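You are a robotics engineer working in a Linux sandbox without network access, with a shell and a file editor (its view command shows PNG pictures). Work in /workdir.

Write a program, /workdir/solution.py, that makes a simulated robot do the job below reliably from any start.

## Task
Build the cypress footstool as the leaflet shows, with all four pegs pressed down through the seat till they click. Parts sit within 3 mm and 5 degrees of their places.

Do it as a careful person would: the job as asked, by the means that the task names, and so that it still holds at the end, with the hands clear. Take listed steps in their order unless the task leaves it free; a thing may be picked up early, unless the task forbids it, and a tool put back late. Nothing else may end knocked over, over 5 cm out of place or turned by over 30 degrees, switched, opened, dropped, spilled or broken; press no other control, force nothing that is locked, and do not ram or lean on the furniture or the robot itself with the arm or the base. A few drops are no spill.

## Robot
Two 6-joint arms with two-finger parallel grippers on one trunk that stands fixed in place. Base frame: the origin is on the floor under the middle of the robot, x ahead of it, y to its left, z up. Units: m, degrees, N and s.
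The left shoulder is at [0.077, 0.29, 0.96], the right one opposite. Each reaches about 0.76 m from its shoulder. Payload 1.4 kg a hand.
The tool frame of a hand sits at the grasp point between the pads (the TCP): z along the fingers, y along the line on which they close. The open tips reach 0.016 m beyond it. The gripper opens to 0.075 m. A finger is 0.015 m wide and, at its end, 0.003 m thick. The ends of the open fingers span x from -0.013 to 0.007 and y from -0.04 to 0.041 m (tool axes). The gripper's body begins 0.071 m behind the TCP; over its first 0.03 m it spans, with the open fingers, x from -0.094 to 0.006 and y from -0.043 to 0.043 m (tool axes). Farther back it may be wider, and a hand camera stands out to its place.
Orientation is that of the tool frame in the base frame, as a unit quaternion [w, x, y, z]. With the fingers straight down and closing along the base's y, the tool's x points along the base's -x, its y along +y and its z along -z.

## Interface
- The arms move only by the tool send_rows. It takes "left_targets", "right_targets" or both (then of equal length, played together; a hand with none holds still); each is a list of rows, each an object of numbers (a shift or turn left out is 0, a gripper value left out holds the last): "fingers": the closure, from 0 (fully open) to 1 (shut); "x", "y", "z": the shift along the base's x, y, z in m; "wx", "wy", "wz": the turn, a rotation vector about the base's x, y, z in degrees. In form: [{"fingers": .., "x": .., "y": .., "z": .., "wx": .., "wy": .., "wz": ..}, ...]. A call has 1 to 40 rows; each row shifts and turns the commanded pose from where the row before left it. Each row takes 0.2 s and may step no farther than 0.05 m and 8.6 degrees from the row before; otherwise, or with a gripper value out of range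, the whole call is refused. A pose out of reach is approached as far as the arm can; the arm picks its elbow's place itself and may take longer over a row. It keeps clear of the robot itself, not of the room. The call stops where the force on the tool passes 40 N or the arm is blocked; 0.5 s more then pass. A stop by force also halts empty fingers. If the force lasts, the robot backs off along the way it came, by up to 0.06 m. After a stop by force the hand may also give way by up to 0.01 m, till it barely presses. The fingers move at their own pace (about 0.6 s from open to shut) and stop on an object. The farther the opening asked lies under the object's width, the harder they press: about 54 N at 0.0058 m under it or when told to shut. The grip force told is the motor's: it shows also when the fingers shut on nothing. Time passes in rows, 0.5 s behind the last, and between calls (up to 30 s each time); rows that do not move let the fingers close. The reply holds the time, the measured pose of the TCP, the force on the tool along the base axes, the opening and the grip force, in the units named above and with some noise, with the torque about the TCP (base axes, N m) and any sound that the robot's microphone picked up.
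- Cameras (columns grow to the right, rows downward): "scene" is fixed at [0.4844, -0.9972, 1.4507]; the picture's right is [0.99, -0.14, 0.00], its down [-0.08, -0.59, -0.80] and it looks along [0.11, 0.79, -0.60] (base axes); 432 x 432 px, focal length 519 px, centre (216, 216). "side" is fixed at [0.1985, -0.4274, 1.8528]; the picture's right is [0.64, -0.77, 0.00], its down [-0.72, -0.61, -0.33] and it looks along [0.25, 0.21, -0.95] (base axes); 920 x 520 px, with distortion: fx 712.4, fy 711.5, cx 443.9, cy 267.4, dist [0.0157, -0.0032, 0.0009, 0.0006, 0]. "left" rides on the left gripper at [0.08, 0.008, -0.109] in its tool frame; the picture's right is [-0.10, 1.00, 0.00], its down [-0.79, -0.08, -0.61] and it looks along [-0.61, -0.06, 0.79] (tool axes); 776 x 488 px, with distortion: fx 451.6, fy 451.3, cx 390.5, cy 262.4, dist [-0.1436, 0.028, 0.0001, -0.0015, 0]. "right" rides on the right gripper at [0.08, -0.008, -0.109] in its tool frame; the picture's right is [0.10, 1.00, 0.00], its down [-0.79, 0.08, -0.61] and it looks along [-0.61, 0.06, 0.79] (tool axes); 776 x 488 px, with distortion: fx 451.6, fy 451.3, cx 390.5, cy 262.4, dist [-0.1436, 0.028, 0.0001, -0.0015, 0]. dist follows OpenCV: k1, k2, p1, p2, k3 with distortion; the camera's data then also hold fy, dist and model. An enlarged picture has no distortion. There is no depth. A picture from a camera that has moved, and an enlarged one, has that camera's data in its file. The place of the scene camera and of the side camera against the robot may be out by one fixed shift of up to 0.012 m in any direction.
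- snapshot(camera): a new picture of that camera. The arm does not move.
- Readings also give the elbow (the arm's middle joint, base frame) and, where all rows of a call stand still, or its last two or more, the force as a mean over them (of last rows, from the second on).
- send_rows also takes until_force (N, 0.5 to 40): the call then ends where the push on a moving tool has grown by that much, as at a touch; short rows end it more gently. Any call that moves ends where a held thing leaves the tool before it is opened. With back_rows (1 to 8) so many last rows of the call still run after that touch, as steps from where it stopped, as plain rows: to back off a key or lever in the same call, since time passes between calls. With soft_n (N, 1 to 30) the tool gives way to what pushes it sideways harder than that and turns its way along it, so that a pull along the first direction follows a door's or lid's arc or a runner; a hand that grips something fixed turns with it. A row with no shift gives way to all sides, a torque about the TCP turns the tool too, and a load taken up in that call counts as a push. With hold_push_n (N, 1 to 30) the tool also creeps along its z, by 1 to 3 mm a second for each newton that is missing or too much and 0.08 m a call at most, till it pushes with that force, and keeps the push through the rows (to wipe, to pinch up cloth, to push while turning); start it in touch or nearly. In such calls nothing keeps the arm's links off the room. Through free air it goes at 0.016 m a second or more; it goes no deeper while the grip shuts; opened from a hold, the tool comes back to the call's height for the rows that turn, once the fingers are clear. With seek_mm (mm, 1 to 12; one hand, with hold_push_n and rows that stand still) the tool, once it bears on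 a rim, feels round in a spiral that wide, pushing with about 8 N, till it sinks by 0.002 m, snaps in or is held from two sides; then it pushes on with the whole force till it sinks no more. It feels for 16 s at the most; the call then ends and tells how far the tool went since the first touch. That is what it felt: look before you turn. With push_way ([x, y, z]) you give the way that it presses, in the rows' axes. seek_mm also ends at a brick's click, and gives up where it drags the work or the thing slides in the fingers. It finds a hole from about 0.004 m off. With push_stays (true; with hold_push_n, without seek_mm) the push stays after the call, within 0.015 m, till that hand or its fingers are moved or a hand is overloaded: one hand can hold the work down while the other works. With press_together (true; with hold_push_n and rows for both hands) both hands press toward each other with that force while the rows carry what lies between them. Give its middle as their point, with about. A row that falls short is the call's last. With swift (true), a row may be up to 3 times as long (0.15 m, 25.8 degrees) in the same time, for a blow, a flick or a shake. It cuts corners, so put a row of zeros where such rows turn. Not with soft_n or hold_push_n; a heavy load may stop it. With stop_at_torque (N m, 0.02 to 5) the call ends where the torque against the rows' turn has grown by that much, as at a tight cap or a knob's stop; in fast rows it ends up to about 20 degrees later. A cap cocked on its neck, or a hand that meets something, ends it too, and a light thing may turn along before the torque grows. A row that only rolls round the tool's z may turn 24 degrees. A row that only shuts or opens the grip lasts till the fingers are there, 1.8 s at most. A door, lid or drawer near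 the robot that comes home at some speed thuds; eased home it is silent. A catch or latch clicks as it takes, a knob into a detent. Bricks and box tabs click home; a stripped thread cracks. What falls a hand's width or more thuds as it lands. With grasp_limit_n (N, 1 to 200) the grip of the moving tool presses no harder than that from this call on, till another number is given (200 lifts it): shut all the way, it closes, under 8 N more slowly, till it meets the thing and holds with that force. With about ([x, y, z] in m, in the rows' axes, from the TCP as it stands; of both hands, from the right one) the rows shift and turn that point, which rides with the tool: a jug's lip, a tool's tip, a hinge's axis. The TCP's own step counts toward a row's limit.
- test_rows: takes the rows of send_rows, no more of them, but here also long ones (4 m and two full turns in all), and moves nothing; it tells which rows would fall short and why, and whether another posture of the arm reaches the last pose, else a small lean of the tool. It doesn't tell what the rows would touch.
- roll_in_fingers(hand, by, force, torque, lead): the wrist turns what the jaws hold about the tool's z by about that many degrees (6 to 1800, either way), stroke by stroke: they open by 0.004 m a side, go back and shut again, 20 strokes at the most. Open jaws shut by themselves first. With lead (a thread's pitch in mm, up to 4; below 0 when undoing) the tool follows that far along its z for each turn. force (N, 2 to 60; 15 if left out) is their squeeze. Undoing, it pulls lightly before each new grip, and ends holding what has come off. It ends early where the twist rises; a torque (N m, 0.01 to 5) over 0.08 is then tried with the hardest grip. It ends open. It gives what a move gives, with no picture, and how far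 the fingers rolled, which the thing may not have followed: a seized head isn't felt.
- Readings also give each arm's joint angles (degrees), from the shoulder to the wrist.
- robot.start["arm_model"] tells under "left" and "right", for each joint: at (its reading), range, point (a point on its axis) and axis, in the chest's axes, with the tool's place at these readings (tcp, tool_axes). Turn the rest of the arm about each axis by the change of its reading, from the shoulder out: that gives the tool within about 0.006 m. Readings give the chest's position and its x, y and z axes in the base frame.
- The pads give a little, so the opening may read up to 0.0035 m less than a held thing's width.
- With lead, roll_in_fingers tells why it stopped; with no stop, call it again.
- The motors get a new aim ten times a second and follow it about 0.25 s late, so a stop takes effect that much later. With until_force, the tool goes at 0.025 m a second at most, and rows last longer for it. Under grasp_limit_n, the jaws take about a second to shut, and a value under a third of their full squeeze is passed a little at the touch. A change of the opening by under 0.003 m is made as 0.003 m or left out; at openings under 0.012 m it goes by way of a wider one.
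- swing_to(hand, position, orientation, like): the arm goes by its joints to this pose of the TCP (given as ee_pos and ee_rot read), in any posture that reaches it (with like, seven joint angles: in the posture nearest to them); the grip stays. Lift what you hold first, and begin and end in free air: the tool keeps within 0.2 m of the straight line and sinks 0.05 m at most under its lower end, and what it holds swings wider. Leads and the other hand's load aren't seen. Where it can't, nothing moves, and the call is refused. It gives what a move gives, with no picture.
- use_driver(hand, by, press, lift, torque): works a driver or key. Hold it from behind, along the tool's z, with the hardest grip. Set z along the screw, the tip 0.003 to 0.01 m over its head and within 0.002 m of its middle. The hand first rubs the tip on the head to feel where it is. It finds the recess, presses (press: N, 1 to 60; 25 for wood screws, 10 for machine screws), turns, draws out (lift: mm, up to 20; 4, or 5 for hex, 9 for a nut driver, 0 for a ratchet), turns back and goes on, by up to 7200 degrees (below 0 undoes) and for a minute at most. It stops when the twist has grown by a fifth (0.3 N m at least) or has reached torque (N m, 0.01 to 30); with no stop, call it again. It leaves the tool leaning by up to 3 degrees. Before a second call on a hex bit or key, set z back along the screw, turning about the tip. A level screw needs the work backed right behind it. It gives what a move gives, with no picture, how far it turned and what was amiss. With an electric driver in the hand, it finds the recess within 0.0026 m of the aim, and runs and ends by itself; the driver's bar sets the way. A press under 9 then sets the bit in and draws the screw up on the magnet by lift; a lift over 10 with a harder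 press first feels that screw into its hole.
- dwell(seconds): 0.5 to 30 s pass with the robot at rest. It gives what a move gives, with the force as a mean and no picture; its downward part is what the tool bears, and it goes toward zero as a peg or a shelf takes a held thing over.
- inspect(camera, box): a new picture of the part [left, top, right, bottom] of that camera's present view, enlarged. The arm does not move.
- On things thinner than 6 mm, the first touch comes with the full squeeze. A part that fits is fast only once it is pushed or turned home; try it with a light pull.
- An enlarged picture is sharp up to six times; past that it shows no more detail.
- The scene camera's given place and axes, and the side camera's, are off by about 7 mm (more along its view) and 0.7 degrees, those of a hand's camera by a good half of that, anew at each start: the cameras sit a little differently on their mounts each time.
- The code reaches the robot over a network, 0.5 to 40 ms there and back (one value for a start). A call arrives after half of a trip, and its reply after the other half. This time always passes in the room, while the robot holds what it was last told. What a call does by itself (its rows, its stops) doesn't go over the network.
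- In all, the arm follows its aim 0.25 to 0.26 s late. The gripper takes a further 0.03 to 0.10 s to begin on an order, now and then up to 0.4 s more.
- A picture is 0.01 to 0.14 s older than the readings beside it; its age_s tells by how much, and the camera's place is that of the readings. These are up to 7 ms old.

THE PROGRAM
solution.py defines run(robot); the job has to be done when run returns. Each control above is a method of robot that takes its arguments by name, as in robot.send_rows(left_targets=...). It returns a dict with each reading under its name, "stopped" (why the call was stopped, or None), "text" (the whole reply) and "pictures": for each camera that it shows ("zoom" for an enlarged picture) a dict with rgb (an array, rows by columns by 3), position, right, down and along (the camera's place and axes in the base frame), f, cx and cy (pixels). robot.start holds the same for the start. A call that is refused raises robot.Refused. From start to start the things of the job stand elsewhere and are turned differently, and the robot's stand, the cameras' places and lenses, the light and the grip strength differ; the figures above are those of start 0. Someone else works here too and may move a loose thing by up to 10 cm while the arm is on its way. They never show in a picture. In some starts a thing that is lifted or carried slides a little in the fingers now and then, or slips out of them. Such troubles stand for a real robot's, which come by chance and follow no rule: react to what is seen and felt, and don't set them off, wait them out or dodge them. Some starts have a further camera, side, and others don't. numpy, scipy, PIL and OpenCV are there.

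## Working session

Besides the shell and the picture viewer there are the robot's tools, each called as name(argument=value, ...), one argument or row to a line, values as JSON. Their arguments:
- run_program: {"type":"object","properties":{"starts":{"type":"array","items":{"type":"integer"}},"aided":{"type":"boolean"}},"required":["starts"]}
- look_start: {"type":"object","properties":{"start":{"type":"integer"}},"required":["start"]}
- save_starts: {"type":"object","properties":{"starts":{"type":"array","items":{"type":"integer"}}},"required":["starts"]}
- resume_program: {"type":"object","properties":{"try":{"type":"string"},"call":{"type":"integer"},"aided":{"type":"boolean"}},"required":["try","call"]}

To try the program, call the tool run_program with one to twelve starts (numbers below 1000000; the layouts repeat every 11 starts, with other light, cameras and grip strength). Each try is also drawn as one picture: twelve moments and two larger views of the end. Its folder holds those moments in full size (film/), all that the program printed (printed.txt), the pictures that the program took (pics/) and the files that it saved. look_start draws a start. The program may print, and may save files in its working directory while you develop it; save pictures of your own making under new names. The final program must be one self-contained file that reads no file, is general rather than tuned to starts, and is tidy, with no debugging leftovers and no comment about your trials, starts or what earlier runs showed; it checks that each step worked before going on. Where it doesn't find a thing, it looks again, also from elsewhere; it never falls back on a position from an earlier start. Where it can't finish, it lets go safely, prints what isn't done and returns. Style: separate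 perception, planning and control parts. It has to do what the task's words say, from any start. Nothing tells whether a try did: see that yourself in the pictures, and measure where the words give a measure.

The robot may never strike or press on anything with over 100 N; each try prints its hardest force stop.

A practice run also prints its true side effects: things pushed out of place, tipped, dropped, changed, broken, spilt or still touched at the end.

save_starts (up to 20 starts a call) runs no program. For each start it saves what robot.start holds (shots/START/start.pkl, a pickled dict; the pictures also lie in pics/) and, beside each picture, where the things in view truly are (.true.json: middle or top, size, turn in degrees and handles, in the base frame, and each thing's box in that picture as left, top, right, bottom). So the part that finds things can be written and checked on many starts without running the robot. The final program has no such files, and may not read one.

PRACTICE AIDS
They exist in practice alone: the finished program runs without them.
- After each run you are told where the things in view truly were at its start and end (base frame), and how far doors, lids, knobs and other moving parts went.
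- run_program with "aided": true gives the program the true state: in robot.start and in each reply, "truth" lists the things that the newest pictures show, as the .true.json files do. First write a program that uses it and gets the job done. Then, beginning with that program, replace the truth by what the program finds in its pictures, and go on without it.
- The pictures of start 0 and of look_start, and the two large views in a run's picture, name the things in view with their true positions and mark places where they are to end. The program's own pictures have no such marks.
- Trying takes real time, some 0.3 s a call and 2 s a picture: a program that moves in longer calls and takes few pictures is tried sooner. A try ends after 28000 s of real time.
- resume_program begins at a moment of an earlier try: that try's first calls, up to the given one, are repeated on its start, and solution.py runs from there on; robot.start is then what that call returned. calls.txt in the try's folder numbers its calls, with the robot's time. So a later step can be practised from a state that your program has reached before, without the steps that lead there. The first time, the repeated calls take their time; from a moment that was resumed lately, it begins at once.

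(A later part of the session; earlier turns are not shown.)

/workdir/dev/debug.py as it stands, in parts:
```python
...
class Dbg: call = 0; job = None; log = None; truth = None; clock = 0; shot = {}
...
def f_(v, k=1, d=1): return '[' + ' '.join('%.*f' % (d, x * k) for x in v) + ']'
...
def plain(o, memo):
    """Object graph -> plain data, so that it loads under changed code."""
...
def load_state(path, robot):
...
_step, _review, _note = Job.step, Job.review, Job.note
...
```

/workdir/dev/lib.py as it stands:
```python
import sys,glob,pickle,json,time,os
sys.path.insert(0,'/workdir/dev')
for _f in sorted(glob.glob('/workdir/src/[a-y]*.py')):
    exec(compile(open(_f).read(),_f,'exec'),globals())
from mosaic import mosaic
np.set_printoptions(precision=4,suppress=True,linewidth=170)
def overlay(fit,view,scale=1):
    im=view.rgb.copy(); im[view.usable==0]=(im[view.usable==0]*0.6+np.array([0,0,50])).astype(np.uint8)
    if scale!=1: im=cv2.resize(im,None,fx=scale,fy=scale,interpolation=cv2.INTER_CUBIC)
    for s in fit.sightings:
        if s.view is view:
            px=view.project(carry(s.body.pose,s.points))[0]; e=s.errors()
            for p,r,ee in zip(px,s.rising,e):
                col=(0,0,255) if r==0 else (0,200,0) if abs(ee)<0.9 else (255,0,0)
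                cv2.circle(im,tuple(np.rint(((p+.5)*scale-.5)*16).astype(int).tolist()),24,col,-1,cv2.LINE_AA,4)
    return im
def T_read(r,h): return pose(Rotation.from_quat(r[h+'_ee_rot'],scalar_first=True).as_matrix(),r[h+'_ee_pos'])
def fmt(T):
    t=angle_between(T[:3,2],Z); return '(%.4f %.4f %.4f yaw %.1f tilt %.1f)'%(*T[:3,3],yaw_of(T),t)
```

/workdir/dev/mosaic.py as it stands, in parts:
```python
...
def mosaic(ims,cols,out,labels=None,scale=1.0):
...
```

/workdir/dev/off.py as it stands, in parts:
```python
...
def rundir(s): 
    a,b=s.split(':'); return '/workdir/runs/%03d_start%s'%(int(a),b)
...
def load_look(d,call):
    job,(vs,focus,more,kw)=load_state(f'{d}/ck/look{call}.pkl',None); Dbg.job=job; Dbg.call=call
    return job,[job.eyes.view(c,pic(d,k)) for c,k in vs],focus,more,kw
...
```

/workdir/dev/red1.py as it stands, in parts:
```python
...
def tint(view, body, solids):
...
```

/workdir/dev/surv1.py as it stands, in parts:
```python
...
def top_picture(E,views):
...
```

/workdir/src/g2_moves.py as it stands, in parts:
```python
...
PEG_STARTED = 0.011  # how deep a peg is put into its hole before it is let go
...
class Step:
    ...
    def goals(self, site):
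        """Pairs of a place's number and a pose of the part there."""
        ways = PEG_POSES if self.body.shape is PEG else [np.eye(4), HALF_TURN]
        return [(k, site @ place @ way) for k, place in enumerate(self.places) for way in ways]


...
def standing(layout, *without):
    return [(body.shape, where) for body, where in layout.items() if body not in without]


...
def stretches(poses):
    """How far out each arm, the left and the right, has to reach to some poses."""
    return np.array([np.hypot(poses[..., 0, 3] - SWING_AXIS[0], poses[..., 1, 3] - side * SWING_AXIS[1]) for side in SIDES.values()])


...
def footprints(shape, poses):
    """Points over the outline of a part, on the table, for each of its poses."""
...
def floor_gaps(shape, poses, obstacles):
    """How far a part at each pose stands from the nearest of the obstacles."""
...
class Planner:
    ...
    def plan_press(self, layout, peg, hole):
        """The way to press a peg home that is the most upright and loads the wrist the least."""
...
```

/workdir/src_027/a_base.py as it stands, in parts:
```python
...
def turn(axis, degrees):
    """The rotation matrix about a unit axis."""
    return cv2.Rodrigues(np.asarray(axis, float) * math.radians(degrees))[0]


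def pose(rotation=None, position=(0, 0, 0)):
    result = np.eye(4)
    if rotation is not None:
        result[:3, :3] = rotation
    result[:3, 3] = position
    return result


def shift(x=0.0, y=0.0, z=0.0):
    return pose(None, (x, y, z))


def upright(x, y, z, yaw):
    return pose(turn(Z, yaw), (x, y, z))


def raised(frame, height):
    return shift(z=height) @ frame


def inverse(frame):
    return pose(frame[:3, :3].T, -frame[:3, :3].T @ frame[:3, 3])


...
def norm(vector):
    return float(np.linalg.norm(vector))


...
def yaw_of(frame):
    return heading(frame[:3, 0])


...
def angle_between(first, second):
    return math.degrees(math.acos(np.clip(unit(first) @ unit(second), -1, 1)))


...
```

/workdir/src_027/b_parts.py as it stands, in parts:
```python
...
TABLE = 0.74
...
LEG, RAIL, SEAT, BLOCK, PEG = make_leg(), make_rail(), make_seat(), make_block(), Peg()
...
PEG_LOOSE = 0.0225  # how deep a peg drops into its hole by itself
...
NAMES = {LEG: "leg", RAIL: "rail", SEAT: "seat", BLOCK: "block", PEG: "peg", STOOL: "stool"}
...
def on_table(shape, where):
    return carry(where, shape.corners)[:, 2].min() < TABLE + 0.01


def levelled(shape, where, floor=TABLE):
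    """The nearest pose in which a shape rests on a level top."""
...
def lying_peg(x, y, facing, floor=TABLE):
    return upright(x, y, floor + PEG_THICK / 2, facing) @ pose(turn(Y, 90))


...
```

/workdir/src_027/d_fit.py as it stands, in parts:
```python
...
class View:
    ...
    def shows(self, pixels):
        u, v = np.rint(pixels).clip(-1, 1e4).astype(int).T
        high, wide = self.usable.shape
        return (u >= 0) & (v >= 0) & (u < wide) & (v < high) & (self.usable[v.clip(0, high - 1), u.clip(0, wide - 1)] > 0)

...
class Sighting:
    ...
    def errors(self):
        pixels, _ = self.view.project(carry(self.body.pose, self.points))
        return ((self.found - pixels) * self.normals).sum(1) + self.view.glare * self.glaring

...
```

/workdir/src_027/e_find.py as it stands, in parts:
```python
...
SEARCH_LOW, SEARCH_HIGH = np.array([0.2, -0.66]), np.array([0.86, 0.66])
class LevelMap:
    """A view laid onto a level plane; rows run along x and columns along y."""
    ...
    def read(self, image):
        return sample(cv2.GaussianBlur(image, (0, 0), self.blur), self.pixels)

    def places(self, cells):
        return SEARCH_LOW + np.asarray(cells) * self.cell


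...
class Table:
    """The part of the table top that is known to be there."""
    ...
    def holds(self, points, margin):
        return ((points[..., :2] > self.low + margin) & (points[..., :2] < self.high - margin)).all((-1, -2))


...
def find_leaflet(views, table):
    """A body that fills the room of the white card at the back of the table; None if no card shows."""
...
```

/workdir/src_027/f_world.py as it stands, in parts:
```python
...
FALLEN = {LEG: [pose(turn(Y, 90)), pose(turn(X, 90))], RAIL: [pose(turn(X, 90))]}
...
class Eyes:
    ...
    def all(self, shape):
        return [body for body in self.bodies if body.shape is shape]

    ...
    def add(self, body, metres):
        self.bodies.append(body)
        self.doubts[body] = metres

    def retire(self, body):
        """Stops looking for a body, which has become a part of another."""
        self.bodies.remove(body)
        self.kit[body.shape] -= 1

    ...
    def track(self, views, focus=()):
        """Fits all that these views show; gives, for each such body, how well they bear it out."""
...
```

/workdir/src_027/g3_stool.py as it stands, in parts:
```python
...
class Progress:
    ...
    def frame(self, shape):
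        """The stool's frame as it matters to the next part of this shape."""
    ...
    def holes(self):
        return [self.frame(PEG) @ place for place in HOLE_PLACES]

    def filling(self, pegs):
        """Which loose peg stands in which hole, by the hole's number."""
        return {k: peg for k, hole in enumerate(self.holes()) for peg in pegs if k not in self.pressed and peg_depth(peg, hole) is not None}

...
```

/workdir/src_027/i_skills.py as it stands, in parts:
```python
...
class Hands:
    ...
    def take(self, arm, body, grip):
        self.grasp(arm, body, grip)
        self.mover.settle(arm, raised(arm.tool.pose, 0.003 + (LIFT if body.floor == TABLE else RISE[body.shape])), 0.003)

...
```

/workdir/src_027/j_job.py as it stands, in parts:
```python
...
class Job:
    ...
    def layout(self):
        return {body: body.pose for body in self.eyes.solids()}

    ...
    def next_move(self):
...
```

```bash
cd /workdir && cat dev/drops.py | head -50; grep -h "TROUBLE" runs/0{16,19,21,27}_*/log.txt | sed 's/!! TROUBLE at [0-9]* //' | cut -c1-110 | sort | uniq -c | sort -rn | head -50; sed -n 1,237p src/b_parts.py | grep -n "^def \|^class \|^[A-Z_]* *[=,]"
```

```text
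from off import *
import re
for d in sorted(sum((glob.glob('/workdir/runs/%03d_*'%int(a)) for a in sys.argv[1:]),[])):
    if not os.path.exists(d+'/log.txt'): continue
    text=open(d+'/log.txt').read()
    moves=sorted(int(f.split('move')[-1][:-4]) for f in glob.glob(d+'/ck/move*.pkl'))
    for m in re.finditer(r'TROUBLE at (\d+) the (\w+) slipped.*',text):
        c=int(m.group(1))
        try:
            job,_=load_state(f'{d}/ck/move{c}.pkl',None)
            nxt=[k for k in moves if k>c][0]
            job2,_=load_state(f'{d}/ck/move{nxt}.pkl',None)
        except Exception as e: print(d[-12:],c,'ERR',repr(e)[:60]); continue
        sh={v:k for k,v in NAMES.items()}[m.group(2)]
        old=[b.middle for b in job.eyes.all(sh)]
        arm=min(job.arms,key=lambda a:a.opening)
        # first look after the survey
        l=[k for k in looks(d) if k>c]
        new=None
        for k in l[:14]:
            j,_=load_state(f'{d}/ck/look{k}.pkl',None)
            n=[b for b in j.eyes.all(sh) if all(norm(b.middle-o)>0.015 for o in old)]
            if n: new=n[0]; break
        p=arm.tool.pose[:3,3]
        print(d[-12:],c,m.group(2),'tool',f_(p,1000,0),'h %.0f'%((p[2]-TABLE)*1000),'up',f_((arm.tool.pose@arm.in_hand)[2,:3],1,2),'g_tool',f_(-arm.tool.pose[2,:3],1,2),'edge %.0f'%(job.eyes.table.low[0]*1000),'->',f_(new.middle,1000,0) if new else None,'dist %.0f'%(1000*norm((new.middle-p)[:2])) if new else '', m.group(0).split('<')[1][:10])
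     23 a peg did not click < press
      8 the left arm was stopped: stopped in row 3 (left hand): the force on the tool changed by as much as was asked;
      6 the peg slipped out of the fingers < fit_in bring approach travel follow send
      4 the peg is not where it was expected < take grasp look
      4 the peg is not where it was < glance
      4 a peg lies where no hand can take it < next_move uncover
      3 the stool is not to be seen < recover
      3 the peg is not where it was expected < take look
      3 the left arm was stopped: stopped in row 2 (left hand): the force on the tool changed by as much as was asked;
      3 the fingers did not shut on the peg < take
      3 no hand can press a peg home < press plan_press
      2 the seat is not where it was expected < drag look
      2 the seat is not where it was < glance
      2 the rail is not where it was expected < take grasp look
      2 the peg slipped out of the fingers < transfer take settle slide send
      2 the peg slipped out of the fingers < put_down bring approach travel follow send
      2 the leg is not to be seen < recover
      1 there is no place to build that the arms can serve < review review choose_site
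      1 the stool is not where it was expected < transfer fit_in look
      1 the stool is not where it was expected < put_down look
      1 the stool is not where it was expected < press press look
      1 the seat slipped out of the fingers < transfer fit_in bring approach travel follow send
      1 the seat slipped out of the fingers < fit_in line_up steer settle slide send
      1 the seat slipped out of the fingers < fit_in bring approach travel follow send
      1 the seat is not where it was expected < transfer fit_in line_up look
      1 the seat is not where it was expected < fit_in look
      1 the seat is not to be seen < recover
      1 the seat does not go in < fit_in
      1 the right arm finds no free way < take grasp approach travel
      1 the right arm finds no free way < recover survey rest park travel
      1 the right arm finds no free way < put_down bring approach travel
      1 the right arm finds no free way < fit_in bring approach travel
      1 the right arm fell short of its aim < transfer fit_in bring approach travel follow send
      1 the right arm cannot reach its aim < take grasp settle slide reading_for
      1 the rail is not where it was < glance
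      1 the peg slipped out of the fingers < transfer fit_in bring approach travel follow send
      1 the peg slipped out of the fingers < take settle slide send
      1 the peg is not where it was expected < transfer take grasp look
      1 the peg is not where it was expected < transfer put_down look
      1 the peg is not where it was expected < put_down look
      1 the peg is not where it was expected < fit_in line_up look
      1 the peg cannot be moved out of the way < next_move plan _set_aside
      1 the leg slipped out of the fingers < transfer fit_in bring approach travel follow send
      1 the leg is not where it was expected < fit_in look
      1 the leg could not be lined up < fit_in line_up
      1 the left arm was stopped: stopped in row 4 (left hand): the force on the tool passed its limit at 40 N (the re
      1 the left arm was stopped: stopped in row 2 (left hand): the force on the tool passed its limit at 46 N (the re
      1 the left arm cannot reach its aim < take settle slide reading_for
      1 the fingers did not shut on the peg < take grasp
6:TABLE = 0.74
8:LEG_THICK, LEG_WIDE, LEG_HIGH = 0.022, 0.135, 0.132
9:LEG_NOTCH, LEG_NOTCH_DEEP, LEG_BEVEL = 0.0192, 0.0295, 0.002
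10:ARCH_WIDE, ARCH_HIGH = 0.068, 0.026
11:RAIL_LONG, RAIL_THICK, RAIL_HIGH = 0.228, 0.018, 0.0445
12:RAIL_NOTCH, RAIL_NOTCH_DEEP, RAIL_BEVEL, RAIL_CLIP = 0.0235, 0.0205, 0.002, (0.008, 0.012)
13:SEAT_LONG, SEAT_WIDE, SEAT_THICK, SEAT_BEVEL = 0.25, 0.15, 0.022, 0.004
14:GROOVE_WIDE, GROOVE_DEEP, GROOVE_BEVEL = 0.0235, 0.004, 0.0025
15:SLOT_LONG, SLOT_INNER, SLOT_OUTER = 0.084, 0.018, 0.044
16:LEG_SPAN, HOLE_SPAN, LEG_HOLE, SEAT_HOLE = 0.17, 0.092, 0.013, 0.0135
17:BLOCK_LONG, BLOCK_WIDE, BLOCK_HIGH, BLOCK_PITCH, BLOCK_HOLE = 0.175, 0.036, 0.02, 0.045, 0.0134
18:PEG_LONG, PEG_THICK, PEG_BEVEL = 0.04, 0.012, (0.0022, 0.003)
20:SAMPLE_STEP = 0.004
21:NO_SLIVER = 0.05
22:CONTACT_SHADE = 0.0007  # a standing part's lower edge shows this much above its underside
25:class Shape:
41:class Board(Shape):
50:class Leaflet(Shape):
54:class Peg(Shape):
82:def straight_edge(start, end, normals, across):
92:def prism_edges(half_outline, sideways, depth):
110:def hole_edge(x, y, z, width, count=14):
117:def make_leg():
127:def make_rail():
136:def seat_holes():
140:def make_seat():
159:def make_block():
166:def joined(boards):
172:LEG, RAIL, SEAT, BLOCK, PEG = make_leg(), make_rail(), make_seat(), make_block(), Peg()
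175:HALF_TURN = pose(turn(Z, 180))
176:LEG_PLACES = [shift(x=side * LEG_SPAN / 2) for side in (-1, 1)]
177:RAIL_PLACE = shift(z=LEG_HIGH - LEG_NOTCH_DEEP - RAIL_NOTCH_DEEP)
178:SEAT_PLACE = shift(z=LEG_HIGH - GROOVE_DEEP)
179:HOLE_PLACES = [SEAT_PLACE @ shift(*hole) for hole in seat_holes()]
180:PEG_LOOSE = 0.0225  # how deep a peg drops into its hole by itself
182:STOOL = joined([(LEG, place) for place in LEG_PLACES] + [(RAIL, RAIL_PLACE), (SEAT, SEAT_PLACE)])
183:NAMES = {LEG: "leg", RAIL: "rail", SEAT: "seat", BLOCK: "block", PEG: "peg", STOOL: "stool"}
186:class Body(Frame):
202:def on_end(where):
206:def on_table(shape, where):
210:def levelled(shape, where, floor=TABLE):
221:def lying_peg(x, y, facing, floor=TABLE):
225:def standing_peg(hole, depth):
229:def facing_like(where, wanted):
234:def is_at(where, wanted, metres, degrees):
```

```bash
cd /workdir/dev && sed -n 186,237p ../src/b_parts.py && grep -n "class Table" -A28 ../src/e_find.py && cat > mc.py <<'E'
"""Planning-level Monte Carlo: python mc.py seed0 count [layouts]"""
from off import *
import contextlib, io
def first_state(d):
    L=open(d+'/log.txt').read().split('\n= site',1)[1]
    c=int(L.split('\n look ',1)[1].split()[0])
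    job,_=load_state(f'{d}/ck/look{c}.pkl',None); Dbg.job=job; job.progress=None
    job.troubles=job.dead_ends=0
    for a in job.arms: a.failures=[]
    return job
def free(job,body,T,gap):
    return job.eyes.table.holds(footprints(body.shape,[T]),0.0)[0] and floor_gaps(body.shape,[T],standing(job.layout(),body))[0]>gap
def code(m): return m.arm.hand[0]+NAMES[m.body.shape][0].upper()+('~' if isinstance(m,Drag) else '>' if isinstance(m,Shove) else '*'*(m.place is None))
def trial(d,seed):
    R=np.random.default_rng(seed); job=first_state(d); e=job.eyes; trace=[]
    jitter=lambda T,mm,deg: pose(turn(Z,R.normal()*deg)@T[:3,:3],T[:3,3]+np.r_[R.normal(size=2)*mm/1000,0])
    for n in range(60):
        try:
            _review(job); pr=job.progress
            if len(pr.pressed)==4: return True,trace
            k,peg=next(iter(pr.filling(e.all(PEG)).items()),(None,None))
            if peg:
                m=job.planner.plan_press(job.layout(),peg,pr.holes()[k]); pr.pressed.add(k); e.retire(peg); lean=angle_between(m.rotation[:,2],-Z)
                trace.append('!%d'%round(lean) if lean>25 else ''); continue
            m=job.next_move(); job.dead_ends=0; b=m.body
        except NoPlan as x:
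            trace.append('<%s>'%x); save=f'/workdir/mc/{seed}.pkl'; pickle.dump(plain((job,None),{}),open(save,'wb'))
            try:
                with contextlib.redirect_stdout(io.StringIO()): _note(job,x)
            except Stuck: return False,trace
            for a in job.arms: a.errors[6:12]=np.radians(R.normal(size=6)*0.3)
            job.planner=Planner(job.arms,e.table); continue
        for a in job.arms: a.errors[6:12]=np.radians(R.normal(size=6)*0.3)
        if isinstance(m,Shove):
            b.pose=jitter(m.goals[-1],2,1); trace.append(code(m)); continue
        r=R.uniform()
        if r<0.06 and on_table(b.shape,b.pose):
            for _ in range(50):
                T=jitter(shift(*turn(Z,R.uniform(0,360))[:,0]*R.uniform(0.04,0.1))@b.pose,0,15)
                if free(job,b,T,0.01) and stretches(T).min()<0.63: b.pose=T; trace.append('(moved %s %s)'%(NAMES[b.shape],f_(T[:2,3],1000,0))); break
            continue
        if r<0.06+(0.06 if b.shape is PEG else 0.025) and isinstance(m,Move):
            for _ in range(80):
                p=b.pose[:2,3]+R.uniform()*(m.goal-b.pose)[:2,3]+R.normal(size=2)*(0.03 if b.shape is PEG else 0.01)
                if b.shape is PEG: T=lying_peg(*p,R.uniform(0,360))
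                else:
                    rest=FALLEN[b.shape][0] if b.shape in FALLEN and R.uniform()<0.5 else np.eye(4)
                    T=levelled(b.shape,upright(*p,0,yaw_of(b.pose)+R.normal()*30)@rest)
                if free(job,b,T,0.002): b.pose=T; b.floor=TABLE; trace.append('(dropped %s%s %s)'%(NAMES[b.shape],' flat'*(b.shape is not PEG and T[2,2]<0.9),f_(T[:2,3],1000,0))); break
            continue
        trace.append(code(m))
        if isinstance(m,Drag): b.pose=jitter(m.goal,6,4)
        elif m.place is None or not (pr.built or pr.stool): b.pose=jitter(m.goal,2,1.5 if b.shape is not PEG else 4)
        elif b.shape is PEG: b.pose=raised(m.goal,PEG_STARTED-PEG_LOOSE); b.floor=None
        else: b.pose=pr.frame(b.shape)@inverse(pr.site)@m.goal; b.floor=TABLE if b.shape is LEG else None
    return False,trace
if __name__=='__main__':
    import off; _review,_note=off._review,off._note
    os.makedirs('/workdir/mc',exist_ok=True)
    dirs=[d for d in sorted(glob.glob('/workdir/runs/0[12][1679]_start*')) if int(d.split('/')[-1][:3]) in (19,21,27)]
    if len(sys.argv)>3: dirs=[d for d in dirs if int(d.split('start')[-1])%11 in map(int,sys.argv[3:])]
    for seed in range(int(sys.argv[1]),int(sys.argv[1])+int(sys.argv[2])):
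        d=dirs[seed%len(dirs)]; t=time.time()
        try: ok,trace=trial(d,seed)
        except Exception: ok,trace=None,[traceback.format_exc()[-700:]]
        print(seed,d.split('/')[-1],int(d.split('start')[-1])%11,'OK' if ok else 'FAIL','%.0fs'%(time.time()-t),' '.join(filter(None,trace)),flush=True)
E
timeout 500 python mc.py 0 4
```

```text
class Body(Frame):
    """A thing in the room; floor is the height of the level top on which it is known to rest, if any."""

    def __init__(self, shape, where, floor=TABLE):
        super().__init__(where)
        self.shape, self.floor = shape, floor

    @property
    def middle(self):
        return carry(self.pose, self.shape.middle)

    @property
    def corners(self):
        return carry(self.pose, self.shape.corners)


def on_end(where):
    return abs(where[2, 2]) > 0.8


def on_table(shape, where):
    return carry(where, shape.corners)[:, 2].min() < TABLE + 0.01


def levelled(shape, where, floor=TABLE):
    """The nearest pose in which a shape rests on a level top."""
    axes = where[:3, :3].T
    if shape is PEG and not on_end(where):
        return lying_peg(where[0, 3], where[1, 3], heading(axes[2]), floor)
    up = axes[np.abs(axes[:, 2]).argmax()]
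    rotation = aligning(up * np.sign(up[2]), Z) @ where[:3, :3]
    lowest = (shape.corners @ rotation.T)[:, 2].min()
    return pose(rotation, (where[0, 3], where[1, 3], floor - lowest))


def lying_peg(x, y, facing, floor=TABLE):
    return upright(x, y, floor + PEG_THICK / 2, facing) @ pose(turn(Y, 90))


def standing_peg(hole, depth):
    return hole @ shift(z=PEG_LONG / 2 - depth)


def facing_like(where, wanted):
    """A board's pose, or the same turned half round, whichever is nearer to another pose."""
    return where if where[:3, 0] @ wanted[:3, 0] > 0 else where @ HALF_TURN


def is_at(where, wanted, metres, degrees):
    """Whether a board is this near to a pose, either way round."""
    step, spin = distance(facing_like(where, wanted), wanted)
    return step <= metres and spin <= degrees
77:class Table:
78-    """The part of the table top that is known to be there."""
79-
80-    low: np.ndarray
81-    high: np.ndarray
82-
83-    def brink(self, x, height):
84-        """About how likely a thing that falls from this height is to scatter over the near edge."""
85-        return np.exp(-np.maximum(x - self.low[0], 0) / (0.017 + 0.3 * height))
86-
87-    def holds(self, points, margin):
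88-        return ((points[..., :2] > self.low + margin) & (points[..., :2] < self.high - margin)).all((-1, -2))
89-
90-
91-def find_table(views, bodies):
92-    """The table reaches as far as things stand on it, and toward the robot up to the first long step in colour."""
93-    corners = np.vstack([body.corners for body in bodies])[:, :2]
94-    low, high = corners.min(0), corners.max(0)
95-    steps = []
96-    for view in views:
97-        level = LevelMap(view, TABLE)
98-        first, last = np.rint((np.array([low[1], high[1]]) - SEARCH_LOW[1]) / level.cell).astype(int).clip(0)
99-        colours, shown = np.log(level.read(view.rgb.astype(np.float32)) + 15)[:, first:last], level.shown[:, first:last]
100-        tints = np.dstack([colours.mean(2), 2 * (colours[..., 0] - colours[..., 2])])
101-        change = np.linalg.norm(tints[6:] - tints[:-6], axis=2)
102-        steps.append(np.where(shown[6:] & shown[:-6], change > 0.14, np.nan))
103-    steps = np.hstack(steps)
104-    seen = np.isfinite(steps).sum(1)
105-    is_edge = (np.nansum(steps, 1) > 0.55 * seen) | (seen < 60)
0 019_start44 0 OK 32s rR* rL rL rR rS rP rP (moved peg [401 -355]) rP* rP lP* rP
1 019_start45 1 FAIL 40s Traceback (most recent call last):
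  File "/workdir/dev/mc.py", line 64, in <module>
    try: ok,trace=trial(d,seed)
                  ~~~~~^^^^^^^^
  File "/workdir/dev/mc.py", line 49, in trial
    if free(job,b,T,0.002): b.pose=T; b.floor=TABLE; trace.append('(dropped %s%s %s)'%(NAMES[b.shape],' flat'*(b.shape is not PEG and T[2,2]<0.9),f_(T[:2,3],1000,0))); break
                                                                                                      ~~~~~~~^^~~~~~~~~~~~~~~~~~~~~~~~~~~~~~~~~~~
TypeError: can't multiply sequence by non-int of type 'numpy.bool'

2 019_start46 2 OK 35s rP* (dropped peg [489 25]) rP* rL lL rR lS rP rP rP lP !30
3 019_start47 3 OK 42s lP* (moved leg [427 -263]) rL rL rR lS rP rP lP lP* rP
```

```bash
cd /workdir/dev && sed -i "s/' flat'\*(b.shape is not PEG and T\[2,2\]<0.9)/' flat'*bool(b.shape is not PEG and T[2,2]<0.9)/" mc.py && (nohup python mc.py 100 36 > /tmp/mc1.txt 2>&1 &) ; sed -n 91,133p ../src/e_find.py; cat > t6.py <<'E'
from off import *
ims=[];lab=[]
for s in (70,81,68,69,71,72,73,74):
    d=rundir('27:%d'%s); f=sorted(glob.glob(d+'/pics/*scene.png'))[0]; ims.append(cv2.imread(f)[:,:,::-1].copy()); lab.append('%d L%d'%(s,s%11))
mosaic(ims,4,'/workdir/view/m1.png',lab,0.9)
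E
python t6.py
```

```text
def find_table(views, bodies):
    """The table reaches as far as things stand on it, and toward the robot up to the first long step in colour."""
    corners = np.vstack([body.corners for body in bodies])[:, :2]
    low, high = corners.min(0), corners.max(0)
    steps = []
    for view in views:
        level = LevelMap(view, TABLE)
        first, last = np.rint((np.array([low[1], high[1]]) - SEARCH_LOW[1]) / level.cell).astype(int).clip(0)
        colours, shown = np.log(level.read(view.rgb.astype(np.float32)) + 15)[:, first:last], level.shown[:, first:last]
        tints = np.dstack([colours.mean(2), 2 * (colours[..., 0] - colours[..., 2])])
        change = np.linalg.norm(tints[6:] - tints[:-6], axis=2)
        steps.append(np.where(shown[6:] & shown[:-6], change > 0.14, np.nan))
    steps = np.hstack(steps)
    seen = np.isfinite(steps).sum(1)
    is_edge = (np.nansum(steps, 1) > 0.55 * seen) | (seen < 60)
    places = level.places(np.arange(len(steps))[:, None] + 3)[:, 0]
    low[0] = min(low[0], max(places[is_edge & (places < low[0] + 0.004)], default=low[0]))
    return Table(low, high)


def find_leaflet(views, table):
    """A body that fills the room of the white card at the back of the table; None if no card shows."""
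    votes = []
    for view in views:
        level = LevelMap(view, TABLE, 0.005)
        red, _, blue = cv2.split(level.read(view.rgb.astype(np.float32)))
        places = level.places(np.moveaxis(np.indices(red.shape), 0, -1))
        bare = level.shown & table.holds(places[:, :, None], 0)
        if bare.sum() > 1000:
            white = (blue > 1.9 * np.median(blue[bare])) & (blue / (red + 1) > 1.35 * np.median(blue[bare] / (red[bare] + 1)))
            white = cv2.morphologyEx((white & level.shown).astype(np.uint8), cv2.MORPH_CLOSE, np.ones((11, 11)))
            votes.append(np.where(level.shown, 2.0 * white - 1, 0))
    card = (sum(votes) > 0) & (places[..., 0] > table.high[0] - 0.12) & (places[..., 1] < table.high[1])
    count, labels, stats, _ = cv2.connectedComponentsWithStats(cv2.morphologyEx(card.astype(np.uint8), cv2.MORPH_OPEN, np.ones((3, 9))))
    if count < 2 or stats[1:, cv2.CC_STAT_AREA].max() < 300:
        return None
    points = places[labels == 1 + stats[1:, cv2.CC_STAT_AREA].argmax()]
    yaw = max(range(-30, 31, 2), key=lambda yaw: ((along := points @ turn(Z, yaw)[:2, 0]) < along.min() + 0.02).sum())
    local = points @ turn(Z, yaw)[:2, :2]
    front = local[:, 0].min() - 0.004
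    sides = local[local[:, 0] < front + 0.04, 1]
    boxes = [[(front + 0.035 * k, sides.min() - 0.01, 0), (front + 0.25, sides.max() + 0.01, 0.06 * (k + 1))] for k in range(4)]
    return Body(Leaflet(boxes), upright(0, 0, TABLE, yaw))
```

View /workdir/view/m1.png

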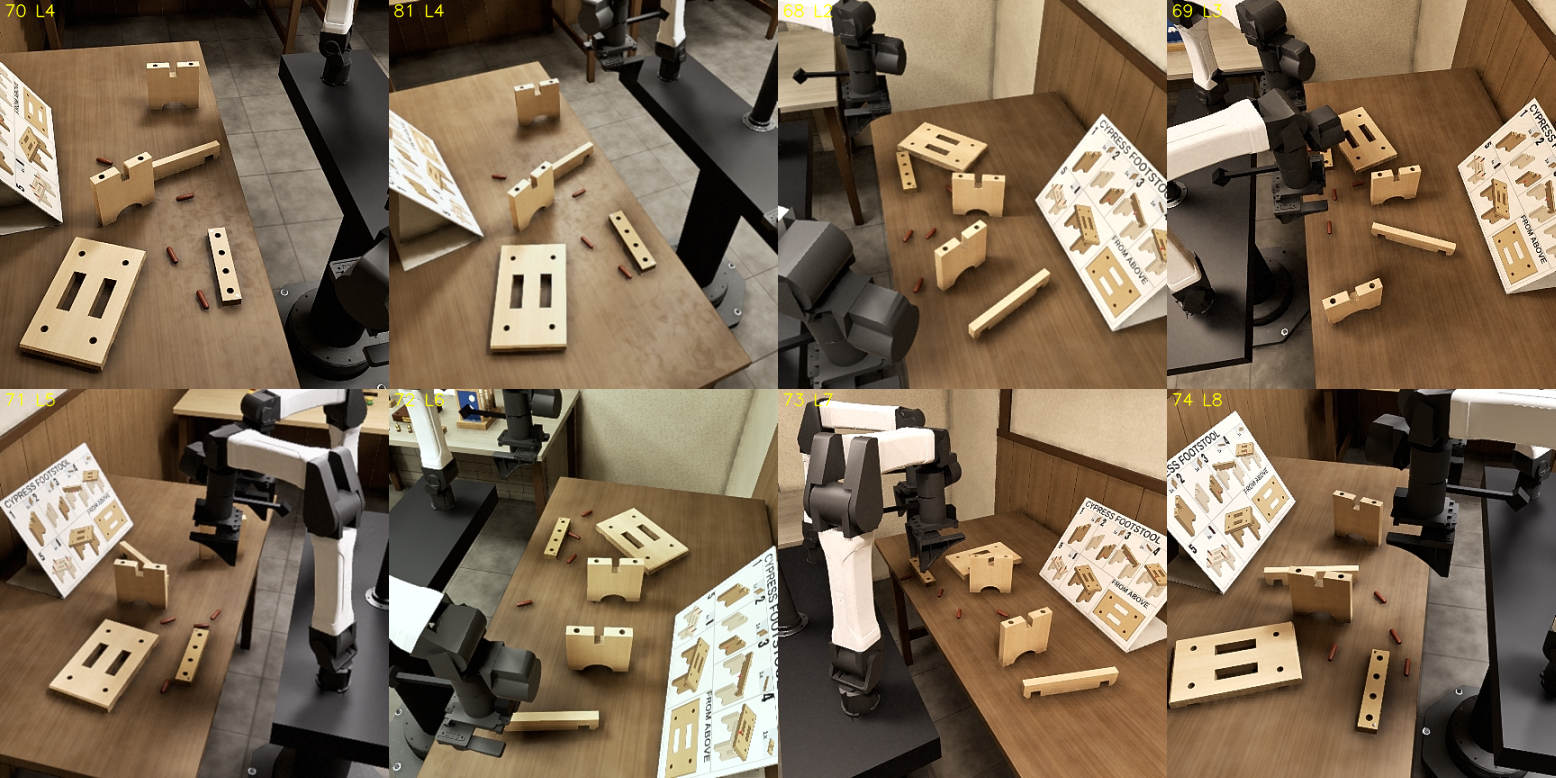

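```bash
cd /workdir && sed -n 1,76p src/e_find.py; cat dev/surv1.py; ls shots | tr '\n' ' '; python - <<'E'
import json,glob
t=json.load(open(glob.glob('/workdir/shots/4/pics/*scene.true.json')[0])); print(json.dumps(t)[:1500])
E
```

```text
# ======================================================================================
# Perception, second part: searching whole pictures.
# ======================================================================================

SEARCH_LOW, SEARCH_HIGH = np.array([0.2, -0.66]), np.array([0.86, 0.66])


class LevelMap:
    """A view laid onto a level plane; rows run along x and columns along y."""

    def __init__(self, view, height, cell=0.002):
        self.cell = cell
        x, y = np.meshgrid(*[np.arange(low, high, cell) for low, high in zip(SEARCH_LOW, SEARCH_HIGH)], indexing="ij")
        self.pixels, depths = view.project(np.stack([x, y, np.full_like(x, height)], -1))
        self.shown = view.shows(self.pixels.reshape(-1, 2)).reshape(x.shape) & (depths > 0.02)
        self.blur = max(0.3, 0.4 * cell * view.f / np.median(depths[self.shown])) if self.shown.any() else 1.0

    def read(self, image):
        return sample(cv2.GaussianBlur(image, (0, 0), self.blur), self.pixels)

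    def places(self, cells):
        return SEARCH_LOW + np.asarray(cells) * self.cell


def top_face_guesses(view, shape, rest, count):
    """Likely poses of a part that rests on the table in a given way, from the outline of its bright upper face."""
    points, faces, across = carry(rest, shape.points), shape.normals @ rest[:3, :3].T, shape.across @ rest[:3, :3].T
    height = points[:, 2].max()
    edge, face = np.nonzero((faces[..., 2] > 0.99) & (points[:, 2:] > height - 0.001))
    points, inward = points[edge, :2], unit(across[edge, face, :2])
    level = LevelMap(view, TABLE + height, 0.003)
    brightness = np.log(level.read(view.grey) + 25)
    slope = cv2.Sobel(brightness, cv2.CV_32F, 0, 1) / 8 + 1j * cv2.Sobel(brightness, cv2.CV_32F, 1, 0) / 8
    slope *= level.shown / np.maximum(np.abs(slope), 0.07)
    slope = cv2.GaussianBlur(slope.real.copy(), (0, 0), 1.0) + 1j * cv2.GaussianBlur(slope.imag.copy(), (0, 0), 1.0)
    size = [fft.next_fast_len(count + int(shape.radius / level.cell)) for count in slope.shape]
    spectrum = fft.fft2(slope.astype(np.complex64), size)
    best, best_yaw = np.full(slope.shape, -1.0), np.zeros(slope.shape)
    for yaw in range(0, 180 if abs(rest[2, 2]) > 0.9 else 360, 3):
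        matrix = turn(Z, yaw)[:2, :2]
        stencil = np.zeros(size, np.complex64)
        np.add.at(stencil, tuple(np.rint(points @ matrix.T / level.cell).astype(int).T), inward @ matrix.T @ [1, 1j] / len(points))
        score = fft.ifft2(spectrum * fft.fft2(stencil).conj()).real[:slope.shape[0], :slope.shape[1]]
        best_yaw[score > best] = yaw
        best = np.maximum(best, score)
    peaks = np.argwhere((best == cv2.dilate(best, np.ones((9, 9)))) & (best > 0.12))
    peaks = sorted(peaks, key=lambda cell: -best[tuple(cell)])[:count]
    return [upright(*level.places(cell), TABLE, best_yaw[tuple(cell)]) @ rest for cell in peaks]


def peg_guesses(view, floor):
    """Poses of pegs, lying or on end, that would explain the red patches of about their size."""
    level = LevelMap(view, floor + PEG_THICK / 2, 0.0012)
    red = level.read(view.red)
    around = cv2.medianBlur(cv2.resize(red, None, fx=0.25, fy=0.25).clip(0, 255).astype(np.uint8), 21)
    excess = (red - cv2.resize(around, red.shape[::-1])) * level.shown
    count, labels, stats, _ = cv2.connectedComponentsWithStats((excess > 32).astype(np.uint8))
    guesses = []
    for label in range(1, count):
        left, top, wide, high, area = stats[label]
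        if not 0.00015 < area * level.cell ** 2 < 0.003:
            continue
        window = np.s_[top:top + high, left:left + wide]
        patch = excess[window] * (labels[window] == label)
        strength = np.percentile(patch[patch > 0], 80)
        places = level.places(np.argwhere(patch > 0.55 * strength) + [top, left])
        spreads, axes = np.linalg.eigh(np.cov(places.T))
        thick, long = np.sqrt(12 * spreads.clip(0))
        if strength > 48 and 0.006 < thick < 0.028 and 0.018 < long < 0.1:
            lying = lying_peg(*places.mean(0), heading(axes[:, 1]), floor)
            ray = view.pose[:3, 3] - lying[:3, 3]
            guesses += [lying] * int(long < 0.058) + [shift(*lying[:3, 3] + ray / ray[2] * (PEG_LONG - PEG_THICK) / 2)]
    return guesses


@dataclass
from det1 import *
class Fake:
    def __init__(s,D): s.start=D['start']; s.D=D
    def snapshot(s,camera): return {'pictures':{camera:s.D['pics'][camera]}}
def survey(i,side=True):
    D=pickle.load(open(f'/workdir/runs/005_start{i}/survey.pkl','rb'))
    if not side: del D['start']['pictures']['side']
    R=Fake(D); arms=[Arm(h,R.start) for h in SIDES]; E=Eyes(R,arms)
    for a in arms: a.read(D['read']); E.on_hand[a].calibrate([D['pics'][a.hand],R.start['pictures'][a.hand]])
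    views=[E.view(c) for c in E.fixed+list(E.on_hand.values())]
    E.take_stock(views); return E,views
def top_picture(E,views):
    acc=None
    for v in views[::-1]:
        L=LevelMap(v,TABLE,0.003); im=L.read(v.rgb); im[~L.shown]=0
        acc=im if acc is None else np.where(L.shown[...,None],im,acc)
    im=np.ascontiguousarray(acc[::-1,::-1])
    def px(p): return (int((SEARCH_HIGH[1]-p[1])/0.003),int((SEARCH_HIGH[0]-p[0])/0.003))
    for b in E.bodies+[E.leaflet]*(E.leaflet is not None): cv2.polylines(im,[np.array([px(q) for q in footprints(b.shape,[b.pose])[0]])],True,(255,0,255),1)
    cv2.rectangle(im,px(E.table.low),px(E.table.high),(0,255,255),1); return im
if __name__=='__main__':
  ims=[]; side=sys.argv[1]=='1'
  for i in (map(int,sys.argv[2:]) if len(sys.argv)>2 else [*range(11),16]):
    t0=time.time(); E,views=survey(i,side); dt=time.time()-t0; sup=E.track(views); out=[]; errs=[]
    for b in E.bodies:
        ts=[t for t in truth(i) if NAMES[b.shape] in t['name']]
        d=min([(b.middle-t['centre']) for t in ts],key=norm) if ts else np.zeros(3)
        if ts: errs.append(d)
        out.append('%s%s %.2f/%d'%(NAMES[b.shape][0],'' if norm(d)<0.03 else '!!',*((sup[b].share,sup[b].counts.sum()) if b in sup else (0,0))))
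    errs=np.array(errs)*1000
    print(i,'%.0fs'%dt,' '.join(out),'MISSING' if E.missing() else '',[NAMES[s] for s in E.missing()] or '','off',errs.mean(0).round(),errs.std(0).round(1),'edge %.3f'%E.table.low[0])
    ims.append(top_picture(E,views))
    pickle.dump(dict(bodies=[(NAMES[b.shape],b.pose) for b in E.bodies],table=(E.table.low,E.table.high),leaflet=E.leaflet and (E.leaflet.shape.boxes,E.leaflet.pose),errors=[a.errors for a in E.arms]),open(f'/workdir/dev/world{i}.pkl','wb')) if side else 0
  mosaic(ims,4,f'view/m{1 if side else 2}.png',range(len(ims)),1.0)
0 1 10 11 12 13 14 15 16 17 18 19 2 3 4 5 6 7 8 9 {"time_s": 0.0, "things": [{"name": "footstool leg", "centre": [0.609, -0.03, 0.806], "size": [0.022, 0.135, 0.132], "yaw": -61.0, "tilt": 0, "foot_top_z": [0.74, 0.872], "box": [246, 178, 317, 233]}, {"name": "footstool leg", "centre": [0.461, -0.398, 0.806], "size": [0.022, 0.135, 0.132], "yaw": -93.0, "tilt": 0, "foot_top_z": [0.74, 0.872], "box": [94, 296, 178, 370]}, {"name": "footstool rail", "centre": [0.486, -0.144, 0.762], "size": [0.228, 0.018, 0.045], "yaw": -160.0, "tilt": 0, "foot_top_z": [0.74, 0.785], "box": [150, 232, 261, 253]}, {"name": "footstool seat", "centre": [0.693, 0.189, 0.751], "size": [0.25, 0.15, 0.022], "yaw": -112.0, "tilt": 0, "foot_top_z": [0.74, 0.762], "box": [279, 127, 390, 215]}, {"name": "cherry peg", "centre": [0.478, 0.221, 0.746], "size": [0.012, 0.012, 0.04], "yaw": 13.0, "tilt": 90, "foot_top_z": [0.74, 0.752], "box": [253, 133, 258, 146]}, {"name": "cherry peg", "centre": [0.524, 0.11, 0.746], "size": [0.012, 0.012, 0.04], "yaw": 15.0, "tilt": 90, "foot_top_z": [0.74, 0.752], "box": [257, 166, 262, 180]}, {"name": "cherry peg", "centre": [0.477, -0.048, 0.746], "size": [0.012, 0.012, 0.04], "yaw": -76.0, "tilt": 90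, "foot_top_z": [0.74, 0.752], "box": [209, 210, 227, 217]}, {"name": "cherry peg", "centre": [0.655, -0.193, 0.746], "size": [0.012, 0.012, 0.04], "yaw": 56.0, "tilt": 90, "foot_top_z": [0.74, 0.752], "box": [268, 282, 285, 299]}]}
```

```bash
cd /workdir && dev/ed <<'E'
cut('e_','def find_table(views, bodies):','def find_leaflet','''def first_edge(tints, start, way, band):
    """Going along the rows of some maps from a start, the first at which a band of columns is unseen or has a long step in colour."""
    changes = np.hstack([np.linalg.norm(tint[6:, band] - tint[:-6, band], axis=2) for tint in tints])
    seen = np.isfinite(changes).sum(1)
    edges = np.flatnonzero(((changes > 0.14).sum(1) > 0.55 * seen) | (seen < 60)) + 3
    return way * min(way * edges[way * edges >= way * start], default=way * start)


def find_table(views, bodies):
    """The table reaches as far as things stand on it, and on toward the robot and some way to the sides while no edge shows."""
    tints = []
    for view in views:
        level = LevelMap(view, TABLE)
        colours = np.log(level.read(view.rgb.astype(np.float32)) + 15)
        tints.append(np.where(level.shown[..., None], np.dstack([colours.mean(2), 2 * (colours[..., 0] - colours[..., 2])]), np.nan))
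    corners = np.rint((np.vstack([body.corners for body in bodies])[:, :2] - SEARCH_LOW) / level.cell).astype(int).clip(0)
    (near, right), (far, left) = corners.min(0), corners.max(0)
    near = min(near, first_edge(tints, near + 1, -1, np.s_[right:left]))
    tints = [tint.swapaxes(0, 1) for tint in tints]
    right, left = (start + way * np.clip(way * (first_edge(tints, start, way, np.s_[near + 5:near + 125]) - start) - 15, 0, 60)
                   for start, way in ((right, -1), (left, 1)))
    return Table(level.places((near, right)), level.places((far, left)))


''')
E
cat > dev/tab.py <<'E'
from off import *
from surv1 import top_picture
ims=[];lab=[]
for a in sys.argv[1:]:
    d=rundir(a); L=open(d+'/log.txt').read().split('\n= site',1)[0]
    c=int(L.rsplit('\n look ',1)[1].split()[0])
    job,views,*_=load_look(d,c); E=job.eyes; E.track(views); E.table=find_table(views,E.bodies); E.leaflet=find_leaflet(views,E.table)
    c=int(open(d+'/log.txt').read().split('\n= site',1)[1].split('\n look ',1)[1].split()[0])
    old,_=load_state(f'{d}/ck/look{c}.pkl',None); o=old.eyes
    print(a,len(views),f_(o.table.low,1000,0),f_(o.table.high,1000,0),'->',f_(E.table.low,1000,0),f_(E.table.high,1000,0),'leaflet',*[l and f_(l.corners[:,1].take([0,-1]),1000,0) for l in (o.leaflet,E.leaflet)])
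    ims.append(top_picture(E,views)); lab.append(a)
mosaic(ims,4,'/workdir/view/m1.png',lab,0.9)
E
cd dev && python tab.py 27:{68..78} 27:81 21:{56..63}
```

```text
27:68 4 [344 -318] [694 491] -> [344 -438] [694 572] leaflet [-381 68] [-381 68]
27:69 4 [304 -365] [696 371] -> [304 -364] [696 492] leaflet [-365 63] [-365 70]
27:70 4 [342 -407] [807 340] -> [342 -408] [808 460] leaflet [-444 15] [-444 15]
27:71 4 [296 -299] [702 395] -> [296 -420] [702 508] leaflet [-377 33] [-376 24]
27:72 4 [304 -273] [770 520] -> [304 -394] [770 520] leaflet [-325 128] [-325 128]
27:73 4 [299 -423] [745 345] -> [298 -542] [746 464] leaflet [-367 55] [-367 55]
27:74 4 [300 -205] [812 404] -> [300 -326] [812 524] leaflet [-330 68] [-330 68]
27:75 4 [286 -350] [798 405] -> [286 -470] [798 526] leaflet [-409 15] [-409 15]
27:76 4 [258 -413] [753 394] -> [260 -534] [752 514] leaflet [-433 -6] [-433 -6]
27:77 4 [300 -505] [612 239] -> [300 -506] [612 310] leaflet [-678 -194] [-678 -194]
27:78 4 [294 -269] [733 345] -> [294 -268] [732 466] leaflet [-435 15] [-435 15]
27:81 4 [362 -404] [823 343] -> [362 -404] [822 462] leaflet [-424 15] [-424 15]
21:56 4 [304 -267] [742 346] -> [304 -268] [742 466] leaflet [-436 18] [-436 18]
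21:57 4 [342 -332] [693 477] -> [342 -452] [694 560] leaflet [-396 53] [-396 53]
21:58 4 [292 -365] [687 372] -> [292 -366] [686 492] leaflet [-370 65] [-370 70]
21:59 4 [342 -425] [809 322] -> [342 -424] [808 442] leaflet [-449 14] [-449 14]
21:60 4 [290 -286] [697 409] -> [292 -286] [698 522] leaflet [-366 47] [-366 47]
21:61 4 [304 -254] [765 541] -> [304 -374] [766 542] leaflet [-324 43] [-319 43]
21:62 4 [293 -418] [740 349] -> [292 -538] [740 468] leaflet [-382 54] [-382 54]
21:63 4 [302 -194] [813 415] -> [302 -314] [812 416] leaflet [-325 79] [-325 79]
```

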